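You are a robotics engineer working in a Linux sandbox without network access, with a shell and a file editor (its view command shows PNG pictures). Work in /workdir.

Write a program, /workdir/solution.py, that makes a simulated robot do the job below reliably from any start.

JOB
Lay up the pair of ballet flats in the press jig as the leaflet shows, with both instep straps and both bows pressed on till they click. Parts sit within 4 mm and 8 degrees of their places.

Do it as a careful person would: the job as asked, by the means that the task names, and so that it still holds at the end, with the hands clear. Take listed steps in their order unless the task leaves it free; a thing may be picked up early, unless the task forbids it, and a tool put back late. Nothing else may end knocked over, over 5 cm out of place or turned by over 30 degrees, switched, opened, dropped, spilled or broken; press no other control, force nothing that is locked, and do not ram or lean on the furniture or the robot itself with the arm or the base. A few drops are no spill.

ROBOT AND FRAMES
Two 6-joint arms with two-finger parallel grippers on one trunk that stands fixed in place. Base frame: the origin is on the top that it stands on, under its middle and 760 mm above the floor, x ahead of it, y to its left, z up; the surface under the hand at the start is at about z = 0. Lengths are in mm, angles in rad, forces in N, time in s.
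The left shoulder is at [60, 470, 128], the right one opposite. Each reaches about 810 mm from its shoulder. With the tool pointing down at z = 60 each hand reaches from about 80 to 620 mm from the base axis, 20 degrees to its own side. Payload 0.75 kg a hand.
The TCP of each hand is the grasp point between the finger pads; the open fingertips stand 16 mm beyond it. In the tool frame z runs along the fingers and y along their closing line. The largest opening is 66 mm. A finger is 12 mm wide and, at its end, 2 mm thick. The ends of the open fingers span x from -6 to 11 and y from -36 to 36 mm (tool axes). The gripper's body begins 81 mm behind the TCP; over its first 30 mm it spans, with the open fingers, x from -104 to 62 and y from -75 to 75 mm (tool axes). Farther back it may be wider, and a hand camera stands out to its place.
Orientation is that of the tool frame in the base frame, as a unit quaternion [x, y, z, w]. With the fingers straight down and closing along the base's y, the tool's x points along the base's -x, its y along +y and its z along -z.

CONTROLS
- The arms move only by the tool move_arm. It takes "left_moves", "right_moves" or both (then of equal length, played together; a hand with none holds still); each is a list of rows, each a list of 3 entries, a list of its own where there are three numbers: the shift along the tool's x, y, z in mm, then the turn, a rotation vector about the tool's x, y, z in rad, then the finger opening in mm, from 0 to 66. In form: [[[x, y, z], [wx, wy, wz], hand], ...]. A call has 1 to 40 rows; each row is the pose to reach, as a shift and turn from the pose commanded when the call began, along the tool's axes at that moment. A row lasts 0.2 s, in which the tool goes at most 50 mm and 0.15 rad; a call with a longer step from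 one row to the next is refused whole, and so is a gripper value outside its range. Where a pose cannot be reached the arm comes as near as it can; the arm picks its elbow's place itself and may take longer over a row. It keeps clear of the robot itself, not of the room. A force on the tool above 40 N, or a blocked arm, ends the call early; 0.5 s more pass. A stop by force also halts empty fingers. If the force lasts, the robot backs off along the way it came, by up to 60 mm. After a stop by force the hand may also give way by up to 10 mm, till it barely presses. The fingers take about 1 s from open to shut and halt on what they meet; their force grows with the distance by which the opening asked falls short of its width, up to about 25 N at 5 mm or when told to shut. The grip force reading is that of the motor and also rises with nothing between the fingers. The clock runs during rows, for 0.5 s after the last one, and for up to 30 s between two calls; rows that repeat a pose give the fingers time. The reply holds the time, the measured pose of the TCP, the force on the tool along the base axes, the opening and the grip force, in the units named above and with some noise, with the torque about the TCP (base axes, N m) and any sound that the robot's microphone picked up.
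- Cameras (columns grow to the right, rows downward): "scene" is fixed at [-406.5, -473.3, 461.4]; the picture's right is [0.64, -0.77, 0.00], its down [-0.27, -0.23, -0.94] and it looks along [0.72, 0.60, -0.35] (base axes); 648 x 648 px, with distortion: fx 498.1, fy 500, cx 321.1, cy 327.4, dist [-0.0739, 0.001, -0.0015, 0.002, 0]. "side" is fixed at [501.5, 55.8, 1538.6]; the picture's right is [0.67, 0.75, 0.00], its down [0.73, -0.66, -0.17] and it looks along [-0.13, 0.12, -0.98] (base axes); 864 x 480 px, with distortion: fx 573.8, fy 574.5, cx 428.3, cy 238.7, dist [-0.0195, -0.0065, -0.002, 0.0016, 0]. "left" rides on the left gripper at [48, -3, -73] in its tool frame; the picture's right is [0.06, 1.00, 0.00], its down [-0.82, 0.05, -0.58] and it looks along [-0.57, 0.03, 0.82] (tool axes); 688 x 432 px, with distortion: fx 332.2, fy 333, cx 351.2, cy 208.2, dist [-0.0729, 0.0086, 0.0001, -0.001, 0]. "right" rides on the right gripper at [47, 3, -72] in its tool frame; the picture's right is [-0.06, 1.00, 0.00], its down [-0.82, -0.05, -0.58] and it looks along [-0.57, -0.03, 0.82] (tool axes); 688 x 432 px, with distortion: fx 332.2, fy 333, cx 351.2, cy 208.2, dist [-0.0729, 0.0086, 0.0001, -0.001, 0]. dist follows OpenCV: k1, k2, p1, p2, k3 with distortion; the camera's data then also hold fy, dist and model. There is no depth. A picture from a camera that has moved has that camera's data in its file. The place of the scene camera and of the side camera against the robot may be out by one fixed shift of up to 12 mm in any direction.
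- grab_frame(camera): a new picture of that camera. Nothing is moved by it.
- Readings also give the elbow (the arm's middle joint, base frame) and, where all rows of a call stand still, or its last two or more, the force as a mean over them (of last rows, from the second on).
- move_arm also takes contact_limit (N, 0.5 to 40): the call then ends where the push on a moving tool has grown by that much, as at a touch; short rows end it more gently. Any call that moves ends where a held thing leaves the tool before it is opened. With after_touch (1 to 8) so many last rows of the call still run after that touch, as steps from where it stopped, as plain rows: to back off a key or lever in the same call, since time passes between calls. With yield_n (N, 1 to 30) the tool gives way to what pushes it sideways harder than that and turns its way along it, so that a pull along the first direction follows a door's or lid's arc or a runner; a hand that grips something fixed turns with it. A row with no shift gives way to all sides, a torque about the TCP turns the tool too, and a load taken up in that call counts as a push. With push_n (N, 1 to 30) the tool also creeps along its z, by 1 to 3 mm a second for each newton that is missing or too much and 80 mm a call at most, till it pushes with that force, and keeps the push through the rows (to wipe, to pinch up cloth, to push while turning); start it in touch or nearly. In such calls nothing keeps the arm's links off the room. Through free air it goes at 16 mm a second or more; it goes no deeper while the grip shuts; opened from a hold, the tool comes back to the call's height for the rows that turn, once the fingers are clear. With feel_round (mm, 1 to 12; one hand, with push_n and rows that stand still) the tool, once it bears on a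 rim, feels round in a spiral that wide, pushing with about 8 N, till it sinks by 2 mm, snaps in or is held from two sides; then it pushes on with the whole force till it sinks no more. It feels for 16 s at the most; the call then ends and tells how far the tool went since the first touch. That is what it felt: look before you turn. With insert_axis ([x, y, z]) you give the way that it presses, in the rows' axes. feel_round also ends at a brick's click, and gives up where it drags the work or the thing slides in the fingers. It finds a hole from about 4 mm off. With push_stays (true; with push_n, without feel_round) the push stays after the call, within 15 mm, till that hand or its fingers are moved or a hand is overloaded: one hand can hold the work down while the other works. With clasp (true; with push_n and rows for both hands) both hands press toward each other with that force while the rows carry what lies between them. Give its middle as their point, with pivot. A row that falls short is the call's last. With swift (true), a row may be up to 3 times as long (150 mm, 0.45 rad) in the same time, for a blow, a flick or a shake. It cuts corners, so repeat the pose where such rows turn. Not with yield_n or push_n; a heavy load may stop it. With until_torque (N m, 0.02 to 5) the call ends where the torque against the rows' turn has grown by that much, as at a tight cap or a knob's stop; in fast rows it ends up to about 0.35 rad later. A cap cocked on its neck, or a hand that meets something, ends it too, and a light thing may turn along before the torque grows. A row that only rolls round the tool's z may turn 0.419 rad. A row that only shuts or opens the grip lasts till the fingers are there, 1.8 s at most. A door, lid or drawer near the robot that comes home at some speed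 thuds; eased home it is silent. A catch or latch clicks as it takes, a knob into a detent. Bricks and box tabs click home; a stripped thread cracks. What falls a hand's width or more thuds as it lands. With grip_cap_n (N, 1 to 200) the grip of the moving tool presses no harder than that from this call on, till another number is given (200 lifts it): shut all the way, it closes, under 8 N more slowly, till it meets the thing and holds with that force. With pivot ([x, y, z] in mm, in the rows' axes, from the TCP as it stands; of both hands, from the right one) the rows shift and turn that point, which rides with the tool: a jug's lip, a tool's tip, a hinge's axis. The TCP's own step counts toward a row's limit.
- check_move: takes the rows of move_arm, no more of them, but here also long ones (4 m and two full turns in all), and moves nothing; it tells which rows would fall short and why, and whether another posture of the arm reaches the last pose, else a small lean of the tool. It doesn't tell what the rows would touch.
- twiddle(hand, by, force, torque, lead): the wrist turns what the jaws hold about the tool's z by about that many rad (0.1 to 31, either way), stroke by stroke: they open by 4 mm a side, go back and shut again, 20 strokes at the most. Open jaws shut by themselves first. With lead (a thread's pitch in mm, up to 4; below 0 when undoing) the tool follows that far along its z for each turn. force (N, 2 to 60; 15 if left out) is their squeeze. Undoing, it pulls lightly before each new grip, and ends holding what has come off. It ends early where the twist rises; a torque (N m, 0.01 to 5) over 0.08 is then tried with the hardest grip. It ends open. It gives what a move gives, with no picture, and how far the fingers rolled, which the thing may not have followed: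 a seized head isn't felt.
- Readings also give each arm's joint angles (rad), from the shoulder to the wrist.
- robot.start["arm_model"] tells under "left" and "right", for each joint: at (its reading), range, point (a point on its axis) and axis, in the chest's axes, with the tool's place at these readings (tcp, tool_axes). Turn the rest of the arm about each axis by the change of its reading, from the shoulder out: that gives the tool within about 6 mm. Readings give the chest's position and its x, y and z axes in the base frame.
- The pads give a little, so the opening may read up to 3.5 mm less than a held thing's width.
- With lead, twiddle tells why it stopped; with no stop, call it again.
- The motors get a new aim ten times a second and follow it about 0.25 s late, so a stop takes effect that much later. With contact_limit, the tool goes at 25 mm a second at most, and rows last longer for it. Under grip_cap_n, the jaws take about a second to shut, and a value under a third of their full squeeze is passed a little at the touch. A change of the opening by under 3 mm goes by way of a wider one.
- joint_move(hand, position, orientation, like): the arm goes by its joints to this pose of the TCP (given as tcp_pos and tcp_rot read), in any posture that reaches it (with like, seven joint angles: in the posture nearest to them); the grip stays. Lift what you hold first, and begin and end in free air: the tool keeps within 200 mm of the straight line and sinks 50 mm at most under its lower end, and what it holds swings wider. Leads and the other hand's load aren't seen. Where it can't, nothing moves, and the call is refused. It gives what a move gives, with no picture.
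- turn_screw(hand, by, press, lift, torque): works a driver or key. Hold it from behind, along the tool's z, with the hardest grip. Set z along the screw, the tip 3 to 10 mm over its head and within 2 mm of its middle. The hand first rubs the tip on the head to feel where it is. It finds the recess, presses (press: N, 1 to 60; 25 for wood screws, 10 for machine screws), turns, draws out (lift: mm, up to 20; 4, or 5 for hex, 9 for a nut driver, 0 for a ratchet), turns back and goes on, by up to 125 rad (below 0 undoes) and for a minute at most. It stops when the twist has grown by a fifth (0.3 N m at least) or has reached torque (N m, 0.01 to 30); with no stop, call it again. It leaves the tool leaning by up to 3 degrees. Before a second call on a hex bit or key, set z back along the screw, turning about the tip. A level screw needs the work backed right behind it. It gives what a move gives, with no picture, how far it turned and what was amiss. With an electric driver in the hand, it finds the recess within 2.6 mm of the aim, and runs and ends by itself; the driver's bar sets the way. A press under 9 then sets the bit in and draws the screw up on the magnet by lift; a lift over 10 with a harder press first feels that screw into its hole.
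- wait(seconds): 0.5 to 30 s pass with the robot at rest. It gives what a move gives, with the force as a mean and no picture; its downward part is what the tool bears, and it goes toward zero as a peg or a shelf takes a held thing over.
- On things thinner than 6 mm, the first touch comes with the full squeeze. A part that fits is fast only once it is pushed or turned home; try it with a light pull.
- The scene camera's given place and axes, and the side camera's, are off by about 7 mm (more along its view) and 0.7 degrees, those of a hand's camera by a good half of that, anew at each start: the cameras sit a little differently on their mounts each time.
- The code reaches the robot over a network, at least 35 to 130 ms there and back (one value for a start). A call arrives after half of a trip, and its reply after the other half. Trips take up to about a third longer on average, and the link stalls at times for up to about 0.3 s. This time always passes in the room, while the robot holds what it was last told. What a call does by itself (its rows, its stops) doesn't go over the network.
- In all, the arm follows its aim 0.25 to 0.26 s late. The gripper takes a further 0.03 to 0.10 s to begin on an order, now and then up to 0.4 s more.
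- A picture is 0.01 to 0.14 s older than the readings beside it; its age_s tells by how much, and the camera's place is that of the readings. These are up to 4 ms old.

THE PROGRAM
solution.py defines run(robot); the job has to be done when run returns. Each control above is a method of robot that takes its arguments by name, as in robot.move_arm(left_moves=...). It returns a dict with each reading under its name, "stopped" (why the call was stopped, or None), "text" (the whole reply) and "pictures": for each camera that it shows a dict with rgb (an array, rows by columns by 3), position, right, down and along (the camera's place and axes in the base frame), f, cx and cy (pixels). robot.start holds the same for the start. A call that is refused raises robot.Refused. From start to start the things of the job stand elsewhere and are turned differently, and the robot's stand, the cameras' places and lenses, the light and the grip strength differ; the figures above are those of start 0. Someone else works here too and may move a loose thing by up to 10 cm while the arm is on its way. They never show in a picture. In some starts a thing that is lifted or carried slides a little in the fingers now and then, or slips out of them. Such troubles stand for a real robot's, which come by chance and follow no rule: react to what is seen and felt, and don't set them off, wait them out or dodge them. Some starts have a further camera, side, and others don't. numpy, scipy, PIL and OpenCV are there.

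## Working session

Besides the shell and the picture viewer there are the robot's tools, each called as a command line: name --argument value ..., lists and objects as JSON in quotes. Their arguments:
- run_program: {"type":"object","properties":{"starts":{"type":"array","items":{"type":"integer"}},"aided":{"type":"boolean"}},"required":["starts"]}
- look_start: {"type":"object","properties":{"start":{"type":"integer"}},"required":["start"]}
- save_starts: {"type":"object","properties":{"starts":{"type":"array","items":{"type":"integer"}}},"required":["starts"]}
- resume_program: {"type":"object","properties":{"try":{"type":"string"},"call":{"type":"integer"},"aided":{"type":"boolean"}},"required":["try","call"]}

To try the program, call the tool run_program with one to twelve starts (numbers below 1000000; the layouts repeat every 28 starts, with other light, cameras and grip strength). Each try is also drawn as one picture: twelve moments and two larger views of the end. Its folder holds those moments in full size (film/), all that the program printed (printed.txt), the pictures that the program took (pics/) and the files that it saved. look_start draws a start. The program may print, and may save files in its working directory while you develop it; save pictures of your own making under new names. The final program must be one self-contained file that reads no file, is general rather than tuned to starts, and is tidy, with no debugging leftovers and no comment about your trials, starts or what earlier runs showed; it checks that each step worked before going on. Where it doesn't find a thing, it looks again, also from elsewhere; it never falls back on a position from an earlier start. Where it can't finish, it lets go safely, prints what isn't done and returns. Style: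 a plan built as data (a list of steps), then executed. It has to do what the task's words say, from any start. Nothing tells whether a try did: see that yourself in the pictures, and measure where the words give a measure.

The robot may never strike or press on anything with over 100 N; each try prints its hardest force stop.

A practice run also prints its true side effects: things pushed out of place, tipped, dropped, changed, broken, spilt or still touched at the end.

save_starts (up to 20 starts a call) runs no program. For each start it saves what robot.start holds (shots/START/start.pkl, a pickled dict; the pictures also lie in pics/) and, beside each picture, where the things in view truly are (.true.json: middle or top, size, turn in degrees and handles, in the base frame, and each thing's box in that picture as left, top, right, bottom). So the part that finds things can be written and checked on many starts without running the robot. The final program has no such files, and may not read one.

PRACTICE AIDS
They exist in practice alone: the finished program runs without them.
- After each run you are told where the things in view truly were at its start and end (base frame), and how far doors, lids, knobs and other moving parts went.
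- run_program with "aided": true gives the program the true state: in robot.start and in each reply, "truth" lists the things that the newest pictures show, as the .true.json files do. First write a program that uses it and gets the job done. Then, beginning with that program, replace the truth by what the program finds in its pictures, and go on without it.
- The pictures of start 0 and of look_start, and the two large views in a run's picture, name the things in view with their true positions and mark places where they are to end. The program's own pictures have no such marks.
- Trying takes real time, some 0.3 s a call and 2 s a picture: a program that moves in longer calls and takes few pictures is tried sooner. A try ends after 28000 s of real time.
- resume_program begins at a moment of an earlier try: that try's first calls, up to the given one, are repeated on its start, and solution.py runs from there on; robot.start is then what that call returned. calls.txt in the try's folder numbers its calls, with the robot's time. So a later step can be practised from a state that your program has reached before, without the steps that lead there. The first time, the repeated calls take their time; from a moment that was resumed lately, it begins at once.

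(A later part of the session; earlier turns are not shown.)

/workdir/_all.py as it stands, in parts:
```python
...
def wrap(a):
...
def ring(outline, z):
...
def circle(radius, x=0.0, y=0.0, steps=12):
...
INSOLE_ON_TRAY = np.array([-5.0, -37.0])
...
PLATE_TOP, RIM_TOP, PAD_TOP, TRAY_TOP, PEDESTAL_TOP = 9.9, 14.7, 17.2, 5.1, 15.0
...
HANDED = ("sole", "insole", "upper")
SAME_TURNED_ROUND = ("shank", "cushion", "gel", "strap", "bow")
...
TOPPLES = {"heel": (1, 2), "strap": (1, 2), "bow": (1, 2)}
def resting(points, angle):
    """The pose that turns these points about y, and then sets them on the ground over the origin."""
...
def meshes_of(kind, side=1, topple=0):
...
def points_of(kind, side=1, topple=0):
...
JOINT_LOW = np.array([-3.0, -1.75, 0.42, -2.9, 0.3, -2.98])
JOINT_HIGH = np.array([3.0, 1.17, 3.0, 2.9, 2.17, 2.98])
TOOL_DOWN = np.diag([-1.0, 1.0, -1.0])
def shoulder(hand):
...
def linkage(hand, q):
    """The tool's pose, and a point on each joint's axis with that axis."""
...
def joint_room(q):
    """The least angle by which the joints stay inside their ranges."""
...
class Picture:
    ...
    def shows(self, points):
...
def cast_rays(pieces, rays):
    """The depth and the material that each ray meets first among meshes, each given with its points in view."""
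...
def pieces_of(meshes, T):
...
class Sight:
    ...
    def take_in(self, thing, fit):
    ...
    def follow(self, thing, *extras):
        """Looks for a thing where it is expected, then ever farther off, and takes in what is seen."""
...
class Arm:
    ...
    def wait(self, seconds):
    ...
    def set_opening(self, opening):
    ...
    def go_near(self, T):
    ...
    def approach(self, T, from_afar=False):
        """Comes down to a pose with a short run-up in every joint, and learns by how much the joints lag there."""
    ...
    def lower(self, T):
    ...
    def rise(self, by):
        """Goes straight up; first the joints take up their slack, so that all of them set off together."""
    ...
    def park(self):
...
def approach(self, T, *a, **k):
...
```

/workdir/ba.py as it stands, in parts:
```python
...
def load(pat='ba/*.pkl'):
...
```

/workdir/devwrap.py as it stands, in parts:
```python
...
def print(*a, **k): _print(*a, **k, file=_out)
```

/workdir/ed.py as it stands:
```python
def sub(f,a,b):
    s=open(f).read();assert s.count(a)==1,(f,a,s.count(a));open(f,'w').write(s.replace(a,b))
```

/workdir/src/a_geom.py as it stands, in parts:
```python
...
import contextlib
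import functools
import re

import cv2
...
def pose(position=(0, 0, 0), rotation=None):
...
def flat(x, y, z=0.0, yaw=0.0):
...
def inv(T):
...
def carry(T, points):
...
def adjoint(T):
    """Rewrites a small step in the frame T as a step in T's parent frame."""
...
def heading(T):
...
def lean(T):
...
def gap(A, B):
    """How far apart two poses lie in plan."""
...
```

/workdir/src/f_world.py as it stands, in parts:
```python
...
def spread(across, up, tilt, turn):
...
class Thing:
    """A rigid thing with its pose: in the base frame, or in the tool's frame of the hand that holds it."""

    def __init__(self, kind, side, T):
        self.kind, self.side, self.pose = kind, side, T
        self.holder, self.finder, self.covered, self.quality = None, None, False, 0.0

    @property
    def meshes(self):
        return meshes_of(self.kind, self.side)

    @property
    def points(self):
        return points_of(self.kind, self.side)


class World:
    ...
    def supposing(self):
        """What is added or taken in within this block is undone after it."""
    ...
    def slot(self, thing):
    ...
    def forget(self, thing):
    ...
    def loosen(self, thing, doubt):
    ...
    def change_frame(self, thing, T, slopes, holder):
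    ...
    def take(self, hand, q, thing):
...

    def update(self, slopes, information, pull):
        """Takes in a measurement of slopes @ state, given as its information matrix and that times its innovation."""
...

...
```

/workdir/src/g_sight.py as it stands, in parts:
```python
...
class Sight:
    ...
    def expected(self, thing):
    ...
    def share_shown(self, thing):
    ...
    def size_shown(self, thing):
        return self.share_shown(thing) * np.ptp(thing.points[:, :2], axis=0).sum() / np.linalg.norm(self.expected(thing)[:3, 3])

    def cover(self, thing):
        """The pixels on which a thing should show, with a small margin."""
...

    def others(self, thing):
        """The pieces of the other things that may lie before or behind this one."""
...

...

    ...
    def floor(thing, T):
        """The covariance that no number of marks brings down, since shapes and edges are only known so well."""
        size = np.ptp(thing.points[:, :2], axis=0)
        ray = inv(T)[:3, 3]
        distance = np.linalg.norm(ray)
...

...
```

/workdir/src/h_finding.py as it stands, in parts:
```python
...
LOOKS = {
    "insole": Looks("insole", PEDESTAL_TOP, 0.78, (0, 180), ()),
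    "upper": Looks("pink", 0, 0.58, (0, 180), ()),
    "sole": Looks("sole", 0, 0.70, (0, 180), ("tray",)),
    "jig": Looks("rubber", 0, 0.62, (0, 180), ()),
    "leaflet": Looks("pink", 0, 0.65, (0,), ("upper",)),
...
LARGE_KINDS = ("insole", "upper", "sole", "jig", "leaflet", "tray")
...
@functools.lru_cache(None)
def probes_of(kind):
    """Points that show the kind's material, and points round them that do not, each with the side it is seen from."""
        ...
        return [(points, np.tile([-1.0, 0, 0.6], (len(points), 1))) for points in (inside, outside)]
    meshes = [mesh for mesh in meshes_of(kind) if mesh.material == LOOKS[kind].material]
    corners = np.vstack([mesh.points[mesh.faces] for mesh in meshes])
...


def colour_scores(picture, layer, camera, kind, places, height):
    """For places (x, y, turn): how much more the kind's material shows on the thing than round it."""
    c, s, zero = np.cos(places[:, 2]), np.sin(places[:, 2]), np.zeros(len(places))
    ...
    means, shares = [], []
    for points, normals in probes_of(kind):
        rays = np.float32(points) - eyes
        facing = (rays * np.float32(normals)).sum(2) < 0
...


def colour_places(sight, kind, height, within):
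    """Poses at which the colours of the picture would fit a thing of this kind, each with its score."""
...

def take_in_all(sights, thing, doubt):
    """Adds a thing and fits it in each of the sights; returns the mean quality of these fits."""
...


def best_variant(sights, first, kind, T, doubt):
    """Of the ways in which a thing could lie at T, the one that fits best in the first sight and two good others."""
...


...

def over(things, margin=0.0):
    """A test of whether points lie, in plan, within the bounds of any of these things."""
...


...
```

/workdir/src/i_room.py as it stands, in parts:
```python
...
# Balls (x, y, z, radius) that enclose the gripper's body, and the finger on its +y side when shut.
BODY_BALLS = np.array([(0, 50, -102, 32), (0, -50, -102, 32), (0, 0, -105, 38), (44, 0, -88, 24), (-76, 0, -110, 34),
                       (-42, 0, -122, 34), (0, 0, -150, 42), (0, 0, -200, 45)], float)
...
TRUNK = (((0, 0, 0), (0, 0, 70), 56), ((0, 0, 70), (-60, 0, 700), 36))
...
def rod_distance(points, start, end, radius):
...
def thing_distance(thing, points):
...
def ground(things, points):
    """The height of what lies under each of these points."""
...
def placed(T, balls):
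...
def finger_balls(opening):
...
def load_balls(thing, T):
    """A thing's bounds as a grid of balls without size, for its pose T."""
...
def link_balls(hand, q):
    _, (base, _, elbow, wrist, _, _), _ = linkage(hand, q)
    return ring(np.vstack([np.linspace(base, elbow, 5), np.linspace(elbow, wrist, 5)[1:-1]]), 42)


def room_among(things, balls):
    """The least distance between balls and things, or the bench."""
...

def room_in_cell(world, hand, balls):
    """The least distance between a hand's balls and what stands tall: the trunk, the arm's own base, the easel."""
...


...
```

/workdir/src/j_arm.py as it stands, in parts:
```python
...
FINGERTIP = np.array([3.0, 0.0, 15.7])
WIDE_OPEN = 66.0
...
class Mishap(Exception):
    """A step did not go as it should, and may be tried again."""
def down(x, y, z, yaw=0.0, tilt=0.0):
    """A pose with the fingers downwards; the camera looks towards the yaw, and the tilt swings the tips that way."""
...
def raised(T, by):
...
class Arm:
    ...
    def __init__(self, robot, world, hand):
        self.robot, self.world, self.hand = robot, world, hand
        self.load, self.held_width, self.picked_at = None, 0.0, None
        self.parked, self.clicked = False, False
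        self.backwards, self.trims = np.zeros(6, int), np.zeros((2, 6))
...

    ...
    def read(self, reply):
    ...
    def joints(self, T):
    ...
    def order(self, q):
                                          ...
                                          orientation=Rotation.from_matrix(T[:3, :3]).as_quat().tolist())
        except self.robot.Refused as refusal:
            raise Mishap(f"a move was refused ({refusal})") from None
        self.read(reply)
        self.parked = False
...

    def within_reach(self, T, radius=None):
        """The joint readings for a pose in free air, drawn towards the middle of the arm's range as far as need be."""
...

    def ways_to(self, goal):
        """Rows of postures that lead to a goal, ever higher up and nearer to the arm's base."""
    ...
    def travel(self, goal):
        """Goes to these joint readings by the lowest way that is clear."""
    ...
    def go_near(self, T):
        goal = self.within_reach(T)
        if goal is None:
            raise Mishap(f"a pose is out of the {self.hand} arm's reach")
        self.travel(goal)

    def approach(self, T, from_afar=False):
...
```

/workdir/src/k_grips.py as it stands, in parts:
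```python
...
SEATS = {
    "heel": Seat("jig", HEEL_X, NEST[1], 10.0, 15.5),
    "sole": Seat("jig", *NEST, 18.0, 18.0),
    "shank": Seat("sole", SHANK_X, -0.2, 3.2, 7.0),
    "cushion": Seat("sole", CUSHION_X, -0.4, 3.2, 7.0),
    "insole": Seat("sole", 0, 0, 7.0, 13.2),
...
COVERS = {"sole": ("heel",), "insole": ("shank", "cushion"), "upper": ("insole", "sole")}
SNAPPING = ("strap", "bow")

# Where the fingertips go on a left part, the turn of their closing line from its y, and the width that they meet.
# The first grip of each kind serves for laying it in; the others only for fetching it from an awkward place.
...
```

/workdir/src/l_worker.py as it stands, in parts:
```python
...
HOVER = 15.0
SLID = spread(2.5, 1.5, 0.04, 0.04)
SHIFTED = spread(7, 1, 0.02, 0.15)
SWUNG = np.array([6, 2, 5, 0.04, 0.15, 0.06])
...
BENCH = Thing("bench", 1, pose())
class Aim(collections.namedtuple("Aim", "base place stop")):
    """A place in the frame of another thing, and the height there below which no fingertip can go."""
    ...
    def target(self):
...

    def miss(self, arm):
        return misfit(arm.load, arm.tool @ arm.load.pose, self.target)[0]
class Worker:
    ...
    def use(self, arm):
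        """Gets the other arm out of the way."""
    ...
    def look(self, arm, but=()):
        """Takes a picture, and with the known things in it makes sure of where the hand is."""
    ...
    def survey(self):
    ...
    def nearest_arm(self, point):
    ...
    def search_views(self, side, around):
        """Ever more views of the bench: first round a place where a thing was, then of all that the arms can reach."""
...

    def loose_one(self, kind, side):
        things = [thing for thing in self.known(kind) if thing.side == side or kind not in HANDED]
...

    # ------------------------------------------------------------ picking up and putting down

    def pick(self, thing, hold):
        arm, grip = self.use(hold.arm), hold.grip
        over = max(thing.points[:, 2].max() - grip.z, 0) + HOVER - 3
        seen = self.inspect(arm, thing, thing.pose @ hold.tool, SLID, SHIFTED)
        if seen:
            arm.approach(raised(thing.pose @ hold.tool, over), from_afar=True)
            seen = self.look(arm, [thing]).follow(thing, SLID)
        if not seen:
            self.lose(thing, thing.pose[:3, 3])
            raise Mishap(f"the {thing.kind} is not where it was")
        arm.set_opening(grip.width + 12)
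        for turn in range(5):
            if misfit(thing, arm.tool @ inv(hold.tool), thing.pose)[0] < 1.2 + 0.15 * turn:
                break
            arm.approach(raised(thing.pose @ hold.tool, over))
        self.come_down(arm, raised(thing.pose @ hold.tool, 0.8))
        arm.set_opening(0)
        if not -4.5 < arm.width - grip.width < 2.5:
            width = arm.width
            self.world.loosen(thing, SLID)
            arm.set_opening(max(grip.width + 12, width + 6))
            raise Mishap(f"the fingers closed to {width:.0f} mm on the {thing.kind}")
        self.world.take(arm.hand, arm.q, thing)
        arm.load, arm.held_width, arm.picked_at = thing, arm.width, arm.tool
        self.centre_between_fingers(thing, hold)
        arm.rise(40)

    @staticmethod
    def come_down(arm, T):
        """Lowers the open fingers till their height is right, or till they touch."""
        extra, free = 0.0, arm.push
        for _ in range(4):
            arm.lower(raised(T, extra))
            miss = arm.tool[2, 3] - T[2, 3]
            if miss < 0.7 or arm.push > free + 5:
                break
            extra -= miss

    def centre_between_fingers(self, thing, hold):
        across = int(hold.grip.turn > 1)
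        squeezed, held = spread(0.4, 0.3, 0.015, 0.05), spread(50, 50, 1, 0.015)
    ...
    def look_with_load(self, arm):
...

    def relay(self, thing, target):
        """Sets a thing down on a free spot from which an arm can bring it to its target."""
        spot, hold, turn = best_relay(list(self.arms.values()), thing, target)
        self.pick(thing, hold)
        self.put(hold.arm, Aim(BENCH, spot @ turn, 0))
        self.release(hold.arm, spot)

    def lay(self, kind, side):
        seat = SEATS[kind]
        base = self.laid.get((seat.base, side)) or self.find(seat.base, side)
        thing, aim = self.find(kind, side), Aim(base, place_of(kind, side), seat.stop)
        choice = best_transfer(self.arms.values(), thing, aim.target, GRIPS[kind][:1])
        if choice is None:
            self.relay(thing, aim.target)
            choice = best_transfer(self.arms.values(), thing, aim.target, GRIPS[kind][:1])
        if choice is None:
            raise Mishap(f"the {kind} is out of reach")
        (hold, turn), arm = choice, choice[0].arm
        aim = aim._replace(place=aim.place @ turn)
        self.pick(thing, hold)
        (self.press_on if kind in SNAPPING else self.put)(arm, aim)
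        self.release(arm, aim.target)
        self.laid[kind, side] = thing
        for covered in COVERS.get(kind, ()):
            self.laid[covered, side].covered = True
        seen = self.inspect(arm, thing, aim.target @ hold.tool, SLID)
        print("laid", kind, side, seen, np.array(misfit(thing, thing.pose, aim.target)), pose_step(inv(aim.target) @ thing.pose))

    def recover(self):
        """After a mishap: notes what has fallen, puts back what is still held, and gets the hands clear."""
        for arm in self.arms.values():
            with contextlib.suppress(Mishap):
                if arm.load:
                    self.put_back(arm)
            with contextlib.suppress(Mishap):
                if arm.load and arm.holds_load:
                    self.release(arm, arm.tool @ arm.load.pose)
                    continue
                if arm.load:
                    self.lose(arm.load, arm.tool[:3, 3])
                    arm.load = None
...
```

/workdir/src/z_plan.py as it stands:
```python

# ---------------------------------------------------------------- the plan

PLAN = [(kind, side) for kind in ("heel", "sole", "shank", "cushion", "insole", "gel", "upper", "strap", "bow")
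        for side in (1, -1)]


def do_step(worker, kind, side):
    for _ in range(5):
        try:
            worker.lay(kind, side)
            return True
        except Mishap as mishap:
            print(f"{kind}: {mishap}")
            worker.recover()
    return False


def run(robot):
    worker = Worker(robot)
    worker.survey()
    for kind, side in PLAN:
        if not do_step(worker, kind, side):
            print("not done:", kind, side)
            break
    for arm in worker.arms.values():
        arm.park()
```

```bash
cd /workdir; python3 - <<'E'
from ed import sub
# ---- world
f='src/f_world.py'
sub(f,'''    def __init__(self, kind, side, T):
        self.kind, self.side, self.pose = kind, side, T
        self.holder, self.finder, self.covered, self.quality = None, None, False, 0.0

    @property
    def meshes(self):
        return meshes_of(self.kind, self.side)

    @property
    def points(self):
        return points_of(self.kind, self.side)
''','''    def __init__(self, kind, side, T, topple=0):
        self.kind, self.side, self.pose, self.topple = kind, side, T, topple
        self.holder, self.finder, self.quality = None, None, 0.0
        self.covered, self.handled = False, False

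    @property
    def meshes(self):
        return meshes_of(self.kind, self.side, self.topple)

    @property
    def points(self):
        return points_of(self.kind, self.side, self.topple)

    @property
    def size(self):
        return np.ptp(self.points, axis=0)
''')
sub(f,'''    def update(self, slopes''','''    def seat(self, thing, base, place, doubt):
        """Puts a thing at this place in the frame of another."""
        slopes = np.zeros((6, len(self.covariance)))
        slopes[:, self.slot(base)] = adjoint(inv(place))
        self.change_frame(thing, base.pose @ place, slopes, None)
        self.loosen(thing, doubt)

    def update(self, slopes''')
# ---- sight
f='src/g_sight.py'
sub(f,"np.ptp(thing.points[:, :2], axis=0).sum() / np","thing.size[:2].sum() / np")
sub(f,"        size = np.ptp(thing.points[:, :2], axis=0)\n","        size = thing.size[:2]\n")
s=open(f).read();a=s.index('    def cover(');b=s.index('    def others(')
s=s[:a]+'''    def cover(self, thing, material=None):
        """The pixels on which a thing should show, with a small margin; if it has this material, only those of it."""
        mask, T = np.zeros_like(self.picture.clear), self.expected(thing)
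        shapes = [face for mesh in thing.meshes if mesh.material == material
                  for face in carry(T, mesh.points)[mesh.faces] if np.linalg.det(face) < 0] or [carry(T, thing.points)]
        if thing.kind == "leaflet":
            shapes = [np.linspace(shapes[0][:4], np.roll(shapes[0][:4], 1, 0), 20).reshape(-1, 3)]
        for points in (points[points[:, 2] > 10] for points in shapes):
            if len(points) > 2:
                cv2.fillConvexPoly(mask, cv2.convexHull(np.int32(self.picture.pixels(points).round())), 1)
        return cv2.dilate(mask, np.ones((5, 5))) > 0

    def heights(self, pixels):
        """The heights of what should show at these pixels."""
        camera, rays = self.camera, self.picture.rays(pixels)
        pieces = [piece for thing in self.things if thing.kind != "leaflet" and self.share_shown(thing) > 0
                  for piece in pieces_of(thing.meshes, self.expected(thing))]
        depth = np.minimum(cast_rays(pieces, rays)[0], 1e4)
        return np.maximum(carry(camera, rays * depth[:, None])[:, 2], 0)

'''+s[b:]
open(f,'w').write(s)
# ---- finding
f='src/h_finding.py'
sub(f,"def probes_of(kind):","def probes_of(kind, topple=0):")
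sub(f,"for mesh in meshes_of(kind) if mesh.material","for mesh in meshes_of(kind, 1, topple) if mesh.material")
sub(f,"def colour_scores(picture, layer, camera, kind, places, height):","def colour_scores(picture, layer, camera, probes, places, height):")
sub(f,"how much more the kind's material shows on the thing than round it","how much more a thing's material shows on it than round it")
sub(f,"in probes_of(kind):\n        rays","in probes:\n        rays")
s=open(f).read();a=s.index('def colour_places(');b=s.index('def take_in_all(')
s=s[:a]+'''def colour_layer(sight, kind, astray):
    """For each pixel how much it looks like this kind and like nothing known, and whether it tells anything."""
    looks, picture = LOOKS[kind], sight.picture
    known = np.zeros(picture.clear.shape, bool)
    for thing in sorted(sight.things, key=lambda thing: thing.pose[2, 3]):
        if thing.kind in (kind, "leaflet") + looks.alike:
            known[sight.cover(thing, looks.material if astray else None)] = True
        elif astray and thing.kind in HANDED:
            known[sight.cover(thing)] = False
    return np.float32(np.dstack([picture.layer(looks.material) * ~known, picture.clear & ~(known & astray)]))


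def colour_places(sight, kind, within, astray=False, topple=0):
    """Poses at which the colours of the picture would fit a thing of this kind, each with its score."""
    picture, camera, dice = sight.picture, sight.camera, sight.dice
    layer, probes, found = colour_layer(sight, kind, astray), probes_of(kind, topple), []
    count, labels, boxes, _ = cv2.connectedComponentsWithStats(np.uint8(layer[..., 0] > 0.5))
    anchors = probes[0][0]
    breadth = np.ptp(anchors[:, :2], axis=0)
    for label in 1 + np.argsort(-boxes[1:, cv2.CC_STAT_AREA])[:12]:
        if boxes[label, cv2.CC_STAT_AREA] < 8:
            break
        pixels = np.argwhere(labels == label)[:, ::-1]
        some = pixels[dice.integers(len(pixels), size=600)]
        height = np.percentile(sight.heights(some[:60]), 75) + 2 if astray else LOOKS[kind].height
        rays = picture.rays(some) @ camera[:3, :3].T
        anchor, turn = anchors[dice.integers(len(anchors), size=600)], dice.uniform(-np.pi, np.pi, 600)
        depth = (height + anchor[:, 2] - camera[2, 3]) / np.minimum(rays[:, 2], -1e-3)
        if kind != "leaflet" and len(pixels) * (np.median(depth) / picture.focal) ** 2 < 0.06 * breadth.prod():
            continue
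        spot = (camera[:3, 3] + rays * depth[:, None]) @ [1, 1j, 0] - anchor @ [1, 1j, 0] * np.exp(1j * turn)
        places = np.c_[spot.real, spot.imag, turn]
        places = places[within(places)]
        if len(places) < 20:
            continue
        jitter = np.array([0.12 * breadth.min() + 1] * 2 + [0.15])
        for _ in range(4):
            scores = colour_scores(picture, layer, camera, probes, places, height)
            best = np.argsort(-scores)[:16]
            top, score = places[best], scores[best[0]]
            if score < 0.15:
                break
            places, jitter = np.vstack([top, np.repeat(top, 14, 0) + dice.normal(size=(224, 3)) * jitter]), 0.55 * jitter
        if score > (0.25 if astray else 0.35):
            found.append((score, flat(top[0, 0], top[0, 1], height, top[0, 2])))
    return found


'''+s[b:]
a=s.index('def best_variant(');b=s.index('def over(')
s=s[:a]+'''def tried_out(sights, thing, doubt):
    """A thing as it would be fitted in these sights, with the quality of that, while the world stays as it is."""
    with sights[0].world.supposing():
        thing.quality = take_in_all(sights, thing, doubt)
    return thing


def best_sights(sights, first, thing):
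    others = (sight for sight in sights if sight is not first and sight.share_shown(thing) > 0.45)
    return [first] + sorted(others, key=lambda sight: -sight.size_shown(thing))[:2]


def best_variant(sights, kind, T, doubt, topple=0):
    """Of the ways in which a thing of this kind could lie at T, the one that fits best."""
    variants = [Thing(kind, side, T @ flat(0, 0, 0, np.radians(turn)), topple)
                for side in ((1, -1) if kind in HANDED else (1,)) for turn in LOOKS[kind].turns]
    return max((tried_out(sights, thing, doubt) for thing in variants), key=lambda thing: thing.quality)


def level_doubt(kind):
    return spread(8, 0.4, 0.004, 0.08) if kind in LARGE_KINDS else spread(4, 0.4, 0.004, 0.22)


def discover(sights, kind, within=on_work_area):
    """Adds the things of this kind that the sights show and the world does not know yet; returns them."""
    places = sorted((entry + (sight,) for sight in sights for entry in colour_places(sight, kind, within)),
                    key=lambda entry: -entry[0])
    tried, new, apart = [], [], 45 if kind in LARGE_KINDS else 22
    for _, T, sight in places[:14]:
        known = [thing.pose for thing in sight.things if thing.kind == kind and not thing.holder]
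        if any(gap(T, other) < apart for other in known) or sum(gap(T, other) < 15 for other in tried) > 1:
            continue
        tried.append(T)
        chosen = best_sights(sights, sight, Thing(kind, 1, T))
        thing = best_variant(chosen, kind, T, level_doubt(kind))
        if thing.quality > LOOKS[kind].quality:
            thing.pose = flat(*thing.pose[:2, 3], T[2, 3], heading(thing.pose))
            thing.quality = take_in_all(chosen, thing, level_doubt(kind))
            new.append(thing)
            if kind in ("jig", "leaflet"):
                break
    return new


def strays(sights, kind, within):
    """Ways in which a part may lie that has fallen or been moved, toppled or on other things; the likeliest first."""
    found, doubt = [], np.maximum(level_doubt(kind), spread(0, 7, 0.1 if kind in LARGE_KINDS else 0.2, 0))
    for sight in sights:
        for topple in (0,) + TOPPLES.get(kind, ()):
            for _, T in sorted(colour_places(sight, kind, within, True, topple), key=lambda entry: -entry[0])[:3]:
                found.append(best_variant(best_sights(sights, sight, Thing(kind, 1, T)), kind, T, doubt, topple))
    return sorted(found, key=lambda thing: -thing.quality)


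def adopt(sights, stray):
    """Adds a stray part to the world; as lying level on what is under it, if that fits about as well."""
    world, sights = sights[0].world, sorted(sights, key=lambda sight: -sight.size_shown(stray))
    height = np.percentile(ground(world.things, carry(stray.pose, stray.points)), 97)
    level = Thing(stray.kind, stray.side, flat(*stray.pose[:2, 3], height, heading(stray.pose)), stray.topple)
    doubt = np.maximum(level_doubt(stray.kind), spread(0, 1.5, 0.06, 0))
    if tried_out(sights, level, level_doubt(stray.kind)).quality > stray.quality - 0.04:
        stray.pose, doubt = flat(*level.pose[:2, 3], height, heading(level.pose)), level_doubt(stray.kind)
    take_in_all(sights, stray, doubt)


def find_tray(sights, insole):
    """The tray lies under the insole, with the small parts on the shoe's outer side."""
    x, y = INSOLE_ON_TRAY
    tray = Thing("tray", 1, insole.pose @ flat(-x, -y * insole.side, -PEDESTAL_TOP, np.pi * (insole.side < 0)))
    chosen = sorted(sights, key=lambda sight: -sight.size_shown(tray))[:3]
    if take_in_all(chosen, tray, spread(3, 0.4, 0.004, 0.02)) < LOOKS["tray"].quality:
        sights[0].world.forget(tray)


'''+s[b:]
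open(f,'w').write(s)
# ---- room
f='src/i_room.py'
sub(f,"(-76, 0, -110, 34)","(-80, 0, -118, 34)")
s=open(f).read();a=s.index('def room_in_cell(')
s=s[:a]+'''def cell_distance(world, hand, points):
    """How far points are from what stands tall: the trunk, the easel, the arm's own base and the box behind that."""
    top, y = shoulder(hand), shoulder(hand)[1]
    rods = TRUNK + ((top * [1, 1, 0], top, 86), ((-75, y, 25), (0, y, 25), 58))
    easels = [thing for thing in world.things if thing.kind == "leaflet"]
    return np.min([rod_distance(points, *rod) for rod in rods] + [thing_distance(easel, points) for easel in easels], axis=0)


def room_for_arm(world, hand, q, extra):
    """The room that the cell leaves an arm at these joint readings, with further balls given in its tool's frame."""
    balls = np.vstack([placed(world.tool(hand, q), np.vstack([BODY_BALLS, extra])), link_balls(hand, q + world.errors[hand][:6])])
    return (cell_distance(world, hand, balls[:, :3]) - balls[:, 3]).min()


def clash(things, balls):
    """By how much balls, if they come from above, sink into things."""
    near = [thing for thing in things if (thing_distance(thing, balls[:, :3]) < balls[:, 3]).any()]
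    rims = (balls[:, None, :3] + balls[:, None, 3:] * ring(circle(0.85, steps=6), -0.3)).reshape(-1, 3)
    return max((ground(near, rims) - rims[:, 2]).max(), 0) if near else 0.0
'''
open(f,'w').write(s)
sub(f,'''    _, (base, _, elbow, wrist, _, _), _ = linkage(hand, q)
    return ring(np.vstack([np.linspace(base, elbow, 5), np.linspace(elbow, wrist, 5)[1:-1]]), 42)''','''    _, (_, _, elbow, wrist, _, _), _ = linkage(hand, q)
    return ring(np.linspace(elbow, wrist, 4, endpoint=False), 42)''')
# ---- arm
f='src/j_arm.py'
sub(f,"        self.load, self.held_width, self.picked_at = None, 0.0, None\n        self.parked, self.clicked = False, False","        self.load, self.hold, self.held_width = None, None, 0.0\n        self.parked, self.clicked, self.refused = False, False, []")
sub(f,'''        except self.robot.Refused as refusal:
''','''        except self.robot.Refused as refusal:
            self.refused.append(q)
''')
s=open(f).read();a=s.index('    def within_reach(');b=s.index('    def ways_to(')
s=s[:a]+'''    def allows(self, q, margin=0.0):
        """Whether a posture is within the joints' ranges and unlike any that has been refused."""
        return joint_room(q) > margin and all(np.abs(q - other).max() > 0.08 for other in self.refused)

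    def within_reach(self, T, radius=None):
        """The joint readings for a pose in free air, drawn towards the middle of the arm's range as far as need be."""
        out = T[:2, 3] - shoulder(self.hand)[:2]
        distance = np.linalg.norm(out)
        for r in np.linspace(min(distance, radius or distance), 300, 40):
            q = self.world.joints(self.hand, pose([*(T[:2, 3] + out * (r / distance - 1)), T[2, 3]], T[:3, :3]))
            if q is not None:
                q[5] = np.clip(q[5], JOINT_LOW[5] + 0.01, JOINT_HIGH[5] - 0.01)
                if self.allows(q) and room_for_arm(self.world, self.hand, q, finger_balls(self.width)) > 0:
                    return q
        return None

    def rooms(self, postures):
        """How far the arm and its load are from everything else in each of these postures."""
        balls = finger_balls(self.width)
        if self.load:
            balls = np.vstack([balls, load_balls(self.load, self.load.pose)])
        things = [thing for thing in self.world.things if not thing.holder]
        return np.array([min(room_for_arm(self.world, self.hand, q, balls) + 10,
                             room_among(things, placed(self.world.tool(self.hand, q), np.vstack([balls, BODY_BALLS]))))
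                         for q in postures])

    def way_is_clear(self, start, end, margin):
        """Whether a move by the joints keeps this far from everything, or at least gains room towards its middle."""
        room = self.rooms(np.linspace(start, end, 2 + int(np.abs(end - start).max() / 0.06)))
        ramp = np.arange(len(room)) * margin / 5 - 3
        return (room >= np.minimum(margin, np.minimum(room[0] + ramp, room[-1] + ramp[::-1]))).all()

'''+s[b:]
open(f,'w').write(s)
sub(f,'''        goal = self.within_reach(T)
        if goal is None:
            raise Mishap(f"a pose is out of the {self.hand} arm's reach")
        self.travel(goal)
''','''        """Goes to a pose in free air, or as near to it as reach and room allow."""
        for lift in range(0, 150, 10):
            goal = self.within_reach(raised(T, lift))
            if goal is not None and self.rooms([goal])[0] > 9:
                return self.travel(goal)
        raise Mishap(f"a pose is out of the {self.hand} arm's reach")
''')
# ---- grips
f='src/k_grips.py'
s=open(f).read();a=s.index('# Where the fingertips go')
s=s[:a]+'''# Where the fingertips go on a left part, how high they may be at most, the turn of their closing line from the part's
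# y, and the width that they meet. The first grip of each kind is for laying it in; the others only serve to fetch it.
Grip = collections.namedtuple("Grip", "x y z top turn width")
GRIPS = {
    "heel": [Grip(7, 0, 1.8, 5.5, 0, 45.6), Grip(0, 0, 1.0, 5.5, np.pi / 2, 49.6)],
    "sole": [Grip(-25, 1.8, 2.6, 5.5, 0.03, 50.4), Grip(-62, 0, 2.6, 5.5, 0, 51.0)],
    "shank": [Grip(0, 0, -1.5, 1, 0, 11.4), Grip(0, 0, -2, 1, np.pi / 2, 54)],
    "cushion": [Grip(0, 0, -1.6, 2.5, 0, 33.6), Grip(0, 0, -2, 2.5, np.pi / 2, 41.9)],
    "insole": [Grip(-25, 1.8, -2.2, 1.5, 0.03, 43.1), Grip(-62, 0, -2.2, 1.5, 0, 44.3)],
    "gel": [Grip(0, 0, 0.3, 4, 0, 23.1), Grip(0, 0, 0, 4, np.pi / 2, 28.9)],
    "upper": [Grip(-34, 1.3, 10.0, 22, 0.02, 42.2), Grip(-62, 0, 10.0, 28, 0, 44.3)],
    "strap": [Grip(0, 0, 4.0, 12, 0, 54.8), Grip(0, 0, 24, 26, np.pi / 2, 11.8)],
    "bow": [Grip(0, 0, 1.5, 6, 0, 36.3), Grip(0, 0, 1.0, 6, np.pi / 2, 10.6)],
}
# A toppled part is turned up about the line between the fingers, which then passes through it at this height.
AXLE_HEIGHT = {"heel": 3.7, "strap": 6.0, "bow": 4.4}
TILTS = np.radians([0, 8, -8, 16, -16, 26, -26])
TURNING_TILTS = np.radians([-42, -36, -28, -16, 0, 20])
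Hold = collections.namedtuple("Hold", "cost arm grip tool")


def place_of(kind, side):
    """Where a part belongs, in the frame of what it lies on."""
    seat = SEATS[kind]
    return flat(seat.x, seat.y * side, seat.z)


def grips_of(thing):
    if not thing.topple:
        return GRIPS[thing.kind]
    grip, T = GRIPS[thing.kind][0], resting(points_of(thing.kind), thing.topple * np.pi / 2)
    x, _, z = carry(T, (grip.x, 0, AXLE_HEIGHT[thing.kind]))
    return [grip._replace(x=x, z=z - 4.2, top=z)]


def tool_on_part(thing, grip, flip, tilt):
    """The tool's pose in the part's frame."""
    return down(grip.x, grip.y * thing.side, grip.z + 5 * abs(np.sin(tilt)), grip.turn * thing.side + flip, tilt) @ pose(-FINGERTIP)


def neighbours(world, thing, T):
    return [other for other in world.things if other is not thing and not other.holder and gap(other.pose, T) < 330]


def free_grip(world, thing, grip):
    """The grip, moved up as far as what lies under the fingertips makes needful."""
    tips = [(x, y * (grip.width / 2 + out), 0) for x in (-4, 0, 4) for y in (1, -1) for out in (1.5, 4, 7.5)]
    tips = carry(thing.pose @ tool_on_part(thing, grip, 0, 0) @ pose(FINGERTIP), tips)
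    return grip._replace(z=grip.z + max((ground(neighbours(world, thing, thing.pose), tips) + 0.2 - tips[:, 2]).max(), 0))


def holds_of(arms, thing, grips):
    """The ways in which the arms could take hold of a thing where it lies, the cheapest first."""
    holds = []
    for wanted in grips:
        grip = free_grip(arms[0].world, thing, wanted)
        for arm, flip, tilt in itertools.product(arms, (0, np.pi), TURNING_TILTS if thing.topple else TILTS):
            tool = tool_on_part(thing, grip, flip, tilt)
            cost = 3 * (abs(tilt) + np.pi - lean(thing.pose @ tool)) + 5 * max(grip.z - grip.top, 0)
            cost += min(grip.z - wanted.z, 3) ** 2 / 4 + 4 * (abs(grip.x) > 40)
            holds.append(Hold(cost + pose_cost(arm, thing, thing.pose @ tool, grip.width + 12), arm, grip, tool))
    return sorted((hold for hold in holds if hold.cost < np.inf), key=lambda hold: hold.cost)


def pose_cost(arm, thing, T, opening, among_things=True):
    """How awkward a pose of the tool is: near the end of the arm's range, or close to other things."""
    world, hand = arm.world, arm.hand
    q, above = world.joints(hand, T), world.joints(hand, raised(T, 40))
    if not (arm.allows(q, 0.03) and arm.allows(above, 0.03)) or room_among([], placed(T, BODY_BALLS)) < 2:
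        return np.inf
    fingers = finger_balls(min(opening, WIDE_OPEN))
    room = min(room_for_arm(world, hand, posture, fingers) for posture in (q, above))
    if room < 4:
        return np.inf
    cost = (max(30 - room, 0) / 12) ** 2 + max(1.1 - q[2], 0) ** 2 * 6 + max(q[2] - 2.5, 0) * 2
    if among_things:
        cost += 1.5 * clash(neighbours(world, thing, T), placed(T, np.vstack([fingers[fingers[:, 2] < 10], BODY_BALLS])))
    return cost


def ways_to_lie(thing, hold):
    """How a held thing can be set down on a target, each with a cost; a toppled one as far turned up as can be."""
    if not thing.topple:
        return [(0, flat(0, 0, 0, turn)) for turn in ((0, np.pi) if thing.kind in SAME_TURNED_ROUND else (0,))]
    for short in range(0, 90 * thing.topple - 75, 4):
        lie = resting(thing.points, np.radians(short - 90 * thing.topple))
        if room_among([], placed(lie @ hold.tool, BODY_BALLS)) > 2.5:
            return [(short / 3, lie)]
    return []


def best_transfer(holds, thing, target, among_things=False):
    """The cheapest of these holds for bringing a thing to a target, and how the thing then lies on that."""
    options = []
    for hold in holds:
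        for extra, lie in ways_to_lie(thing, hold):
            T = lie @ hold.tool
            cost = hold.cost + extra + pose_cost(hold.arm, thing, target @ T, hold.grip.width + 12, among_things)
            if cost < np.inf:
                options.append((hold._replace(cost=cost + 0.8 * (T[0, 0] > 0)), lie))
    return min(options, key=lambda option: option[0].cost, default=None)


def misfit(thing, T, target):
    """For a thing at T: how far its corners lie from their places in plan, and how high above them."""
    corners = load_balls(thing, T) - load_balls(thing, target)
    return np.linalg.norm(corners[:, :2], axis=1).max(), corners[:, 2].max()


def free_spots(arms, thing):
    """Poses on the bench that these arms reach and where a thing has room, each with a cost; the cheapest first."""
    world, (x, y, yaw) = arms[0].world, np.mgrid[70:451:20, -600:601:20, -2:2.1:2 / 3].reshape(3, -1)
    half = max(thing.size[0] / 2 - 35, 0)
    line = (x + 1j * y + np.exp(1j * yaw) * np.linspace(-half, half, 5)[:, None]).ravel()
    points = np.c_[line.real, line.imag, np.full(len(line), 5.0)]
    distances = [thing_distance(other, points) for other in world.things if other is not thing]
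    room = np.min(distances + [cell_distance(world, arm.hand, points) for arm in arms], axis=0).reshape(5, -1).min(0)
    reach = np.array([np.hypot(x - shoulder(arm.hand)[0], y - shoulder(arm.hand)[1]) for arm in arms])
    cost = np.maximum(90 - room, 0) / 10 + reach.max(0) / 100 + 0.1 * np.abs(yaw)
    fitting = np.flatnonzero((room > 44) & (reach.min(0) > 220) & (reach.max(0) < 570))
    return [(cost[k], flat(x[k], y[k], 0, yaw[k])) for k in fitting[np.argsort(cost[fitting])]]


def best_relay(holds, thing, layers):
    """One of these holds, and a pose on a free spot to which it brings a thing so that one of the layers reaches it."""
    options = []
    for arm in {hold.arm.hand: hold.arm for hold in holds}.values():
        own = [hold for hold in holds if hold.arm is arm and ways_to_lie(thing, hold)][:8]
        spots = free_spots([arm] if arm in layers or thing.topple else [arm, layers[0]], thing)
        for cost, spot in spots[:20] + spots[20::len(spots) // 20 + 1]:
            choice = best_transfer(own, thing, spot, True)
            if choice:
                options.append((cost + choice[0].cost, choice[0], spot @ choice[1]))
    if not options:
        raise Mishap(f"the {thing.kind} cannot be fetched from where it lies")
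    return min(options, key=lambda option: option[0])[1:]
'''
open(f,'w').write(s)
sub('src/a_geom.py',"import functools\n","import functools\nimport itertools\n")
E
```

```text
(no output)
```

```bash
cd /workdir; python3 - <<'E'
from ed import sub
f='src/k_grips.py'
sub(f,'''    for short in range(0, 90 * thing.topple - 75, 4):
        lie = resting(thing.points, np.radians(short - 90 * thing.topple))
        if room_among([], placed(lie @ hold.tool, BODY_BALLS)) > 2.5:
            return [(short / 3, lie)]
    return []
''','''    for short, way in itertools.product(range(0, 90 * thing.topple - 75, 4), (1, -1)[:thing.topple]):
        lie = resting(thing.points, way * np.radians(short - 90 * thing.topple))
        if room_among([], placed(lie @ hold.tool, BODY_BALLS)) > 2.5:
            return [(short / 3, lie)]
    return [(30 * thing.topple - 8, np.eye(4))]
''')
sub(f,"        own = [hold for hold in holds if hold.arm is arm and ways_to_lie(thing, hold)][:8]\n","        own = sorted((hold for hold in holds if hold.arm is arm), key=lambda hold: hold.cost + ways_to_lie(thing, hold)[0][0])[:6]\n")
f='src/f_world.py'
sub(f,"        self.covered, self.handled = False, False\n","        self.covered, self.moves = False, 0\n")
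f='src/l_worker.py'
s=open(f).read()
a=s.index('    def loose_one(');b=s.index('    # ------------------------------------------------------------ picking up')
s=s[:a]+'''    def look_closely(self, arm, thing, yaw, but=()):
        """Looks at a thing from above, towards this yaw, and drawn back so that all of it shows."""
        size = thing.size.max()
        middle = carry(thing.pose, (0, 0, thing.size[2] / 3))
        self.use(arm).go_near(down(*middle + [0, 0, 61 + 0.3 * size], yaw) @ pose((10 + 0.25 * size, 0, 0)))
        return self.look(arm, but)

    def looks_round(self, arm, thing, but=()):
        """Close sights of a thing from ever more sides."""
        out = thing.pose[:2, 3] - shoulder(arm.hand)[:2]
        bearing = np.arctan2(out[1], out[0])
        first = np.sign(wrap(heading(arm.tool @ TOOL_DOWN) - bearing)) or 1
        for turn in (0.7, -0.7, 1.7, -1.7, 0):
            with contextlib.suppress(Mishap):
                yield self.look_closely(arm, thing, bearing + first * turn, but)

    def confirm(self, guess):
        """Looks closely at what may be a stray part, and adds it to the world if it is one."""
        def near(points):
            return np.linalg.norm(points[:, :2] - guess.pose[:2, 3], axis=1) < 15 + 0.2 * guess.size.max()

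        sights = list(itertools.islice(self.looks_round(self.nearest_arm(guess.pose[:3, 3]), guess), 3))
        found = strays(sights, guess.kind, near) if sights else []
        if not found or found[0].quality < 0.8 * LOOKS[guess.kind].quality:
            return False
        adopt(sights, found[0])
        found[0].moves = 1
        return True

    def loose(self, kind, side):
        return [thing for thing in self.known(kind) if thing.side == side or kind not in HANDED]

    def is_missing(self, kind, side):
        if kind in SEATS and kind not in HANDED:
            return sum(thing.kind == kind for thing in self.world.things) < 2
        return not self.loose(kind, side)

    def search(self, kind, side):
        dismissed = []
        for arm, T in self.search_views(side, self.lost.get(kind)):
            with contextlib.suppress(Mishap):
                self.use(arm).go_near(T)
                sight = self.look(arm)
                if kind not in SEATS:
                    discover([sight], kind)
                for guess in strays([sight], kind, on_work_area)[:2] if kind in SEATS else ():
                    if guess.quality > 0.65 * LOOKS[kind].quality and all(gap(guess.pose, T) > 15 for T in dismissed):
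                        if self.confirm(guess):
                            break
                        dismissed.append(guess.pose)
            if not self.is_missing(kind, side):
                return

    def find(self, kind, side):
        """A thing of this kind that is not laid yet: the one already at work on, else the one farthest to this side."""
        if self.is_missing(kind, side):
            self.search(kind, side)
        if not self.loose(kind, side):
            for thing in self.known(kind):
                self.world.forget(thing)
            raise Mishap(f"no {kind} is to be seen")
        return max(self.loose(kind, side), key=lambda thing: (thing.moves > 0, thing.pose[1, 3] * side))

    def lose(self, thing, around):
        """Drops a thing from the map, to be searched for round this place."""
        self.lost[thing.kind] = around
        self.world.forget(thing)

    def sits(self, arm, thing, aim, slack):
        """Whether a part is seen to sit in its place; what seems amiss is looked at from further sides."""
        aim, sights, seen = aim.turned_to(thing), [], 0
        for sight in self.looks_round(arm, thing, [thing]):
            sights.append(sight)
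            seen += sight.follow(thing, SLID)
            across, high = misfit(thing, thing.pose, aim.target)
            if len(sights) >= 2:
                print("   sits", thing.kind, seen, "free %.1f %.1f" % (across, high), *["%.2f" % s.fits[thing].quality for s in sights],
                      "seated", *["%.2f/%.0f" % entry for entry in self.as_if_seated(sights, thing, aim)])
            if seen >= 2 and across < 2.2 + slack and high < 1.8 + slack:
                return True
        if not seen:
            self.lose(thing, thing.pose[:3, 3])
        return False

    def as_if_seated(self, sights, thing, aim):
        results = []
        with self.world.supposing():
            self.world.seat(thing, aim.base, aim.place, SEATED)
            for sight in sights:
                fit = sight.fit(thing)
                results.append((fit.quality, getattr(fit, "surprise", 99)))
                if fit.quality > 0.3:
                    sight.take_in(thing, fit)
        return results

'''+s[b:]
a=s.index('    def pick(');b=s.index('    def centre_between')
s=s[:a]+'''    def pick(self, thing, hold):
        arm, grip, size = self.use(hold.arm), hold.grip, thing.size[0]
        over = max(thing.size[2] - grip.z, 0) + HOVER - 3
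        arm.go_near(raised(thing.pose @ hold.tool, 45 + 0.3 * size) @ pose((10 + 0.25 * size, 0, 0)))
        seen = self.look(arm, [thing]).follow(thing, SLID, SHIFTED)
        if seen:
            arm.approach(raised(thing.pose @ hold.tool, over), from_afar=True)
            seen = self.look(arm, [thing]).follow(thing, SLID)
        if not seen:
            self.lose(thing, thing.pose[:3, 3])
            raise Mishap(f"the {thing.kind} is not where it was")
        arm.set_opening(grip.width + 12)
        for turn in range(5):
            if misfit(thing, arm.tool @ inv(hold.tool), thing.pose)[0] < 1.2 + 0.15 * turn:
                break
            arm.approach(raised(thing.pose @ hold.tool, over))
        thing.moves += 1
        self.come_down(arm, raised(thing.pose @ hold.tool, 0.8 if grip.top - grip.z > 2.45 else -2.2))
        arm.set_opening(0)
        if not -4.5 < arm.width - grip.width < 2.5:
            width = arm.width
            self.world.loosen(thing, SLID)
            arm.set_opening(max(grip.width + 12, width + 6))
            raise Mishap(f"the fingers closed to {width:.0f} mm on the {thing.kind}")
        self.world.take(arm.hand, arm.q, thing)
        arm.load, arm.hold, arm.held_width = thing, hold, arm.width
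        self.centre_between_fingers(thing, hold)
        arm.rise(40)
        if thing.kind in LARGE_KINDS:
            self.look_with_load(arm)

    @staticmethod
    def come_down(arm, T):
        """Lowers the fingers till their height is right, or till they touch."""
        extra, free = 0.0, arm.push
        for _ in range(4):
            arm.lower(raised(T, extra))
            miss = arm.tool[2, 3] - T[2, 3]
            if miss < 0.7 or arm.push > free + 5:
                break
            extra -= miss

'''+s[b:]
a=s.index('    def relay(')
s=s[:a]+'''    def relay(self, thing, target):
        """Sets a thing down, as upright as can be, on a free spot from which an arm can bring it to its target."""
        arms, tool = list(self.arms.values()), tool_on_part(thing, GRIPS[thing.kind][0], 0, 0)
        layers = sorted(arms, key=lambda arm: pose_cost(arm, thing, target @ tool, 0, False))
        layers = layers[:1] + [arm for arm in layers[1:] if pose_cost(arm, thing, target @ tool, 0, False) < 5]
        hold, spot = best_relay(holds_of(arms, thing, grips_of(thing)), thing, layers)
        self.pick(thing, hold)
        self.put(hold.arm, Aim(BENCH, spot, 0))
        self.release(hold.arm, spot)
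        if thing.topple:
            self.lose(thing, spot[:3, 3])

    def aim_of(self, kind, side):
        seat = SEATS[kind]
        return Aim(self.laid.get((seat.base, side)) or self.find(seat.base, side), place_of(kind, side), seat.stop)

    def advance(self, kind, side, slack):
        """Makes one move with a part: into its place if it can go there at once, else to where it can."""
        aim, thing = self.aim_of(kind, side), self.find(kind, side)
        arm = self.nearest_arm(aim.target[:3, 3])
        if kind in SNAPPING or misfit(thing, thing.pose, aim.turned_to(thing).target)[0] > 4 or not self.sits(arm, thing, aim, slack):
            thing = self.find(kind, side)
            holds = [] if thing.topple else holds_of(list(self.arms.values()), thing, GRIPS[kind][:1])
            choice = best_transfer(holds, thing, aim.target)
            if choice is None or choice[0].cost > (20 if thing.moves % 2 else 10):
                return self.relay(thing, aim.target)
            self.lay(thing, choice[0], aim._replace(place=aim.place @ choice[1]), slack)
        self.laid[kind, side] = thing
        for covered in COVERS.get(kind, ()):
            self.laid[covered, side].covered = True

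    def lay(self, thing, hold, aim, slack):
        arm, snaps = hold.arm, thing.kind in SNAPPING
        self.pick(thing, hold)
        (self.press_on if snaps else self.put)(arm, aim)
        self.release(arm, aim.target)
        if not self.sits(arm, thing, aim, slack + snaps) or (snaps and not arm.clicked):
            raise Mishap(f"the {thing.kind} does not sit in its place")

    def set_aside(self, arm):
        """Sets the load down on a free spot; since it may have swung in the fingers, it goes there high up."""
        thing, high = arm.load, 50 + 0.5 * arm.load.size.max()
        spots = sorted(free_spots([arm], thing)[:400], key=lambda entry: entry[0] + gap(entry[1], arm.tool) / 100)[:30]
        spot = min(spots, key=lambda entry: entry[0] + pose_cost(arm, thing, entry[1] @ arm.hold.tool, arm.width))[1]
        thing.pose = inv(arm.hold.tool)
        T = Aim(BENCH, spot, 0).tool(thing)
        arm.rise(40)
        arm.go_near(raised(arm.tool, high - 30))
        arm.go_near(raised(T, high + 20))
        for height in (high / 2, HOVER):
            arm.lower(raised(T, height))
        self.come_down(arm, T)
        self.release(arm, spot)
        self.lose(thing, spot[:3, 3])

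    def recover(self):
        """After a mishap: sets aside what is still held, notes what has fallen, and gets the hands clear."""
        for arm in self.arms.values():
            for last in (False, False, True):
                with contextlib.suppress(Mishap):
                    if arm.load:
                        arm.wait(1.0)
                        if arm.holds_load and not last:
                            self.set_aside(arm)
                            break
                        self.lose(arm.load, arm.tool[:3, 3])
                        arm.load = None
                    if not arm.parked:
                        self.back_off(arm)
                    break
'''
open(f,'w').write(s)
sub(f,'''    def miss(self, arm):''','''    def turned_to(self, thing):
        """The same aim turned half round, if the thing is the same either way and lies nearer to that."""
        turned = thing.kind in SAME_TURNED_ROUND and (inv(self.target) @ thing.pose)[0, 0] < 0
        return self._replace(place=self.place @ flat(0, 0, 0, np.pi * turned))

    def miss(self, arm):''')
sub(f,"SHIFTED = spread(","SEATED = spread(0.8, 0.4, 0.01, 0.015)\nSHIFTED = spread(")
open('src/z_plan.py','w').write('''

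# ---------------------------------------------------------------- the plan

PLAN = [(kind, side) for kind in ("heel", "sole", "shank", "cushion", "insole", "gel", "upper", "strap", "bow")
        for side in (1, -1)]
MOST_MOVES = 10


def do_step(worker, kind, side):
    for move in range(MOST_MOVES):
        try:
            worker.advance(kind, side, slack=0.25 * move)
        except Mishap as mishap:
            print(f"{kind}: {mishap}")
            worker.recover()
        if (kind, side) in worker.laid:
            return True
    return False


def run(robot):
    worker = Worker(robot)
    worker.survey()
    for kind, side in PLAN:
        if not do_step(worker, kind, side):
            print("not done:", kind, side)
            break
    for arm in worker.arms.values():
        arm.park()
''')
E
```

```text
(no output)
```

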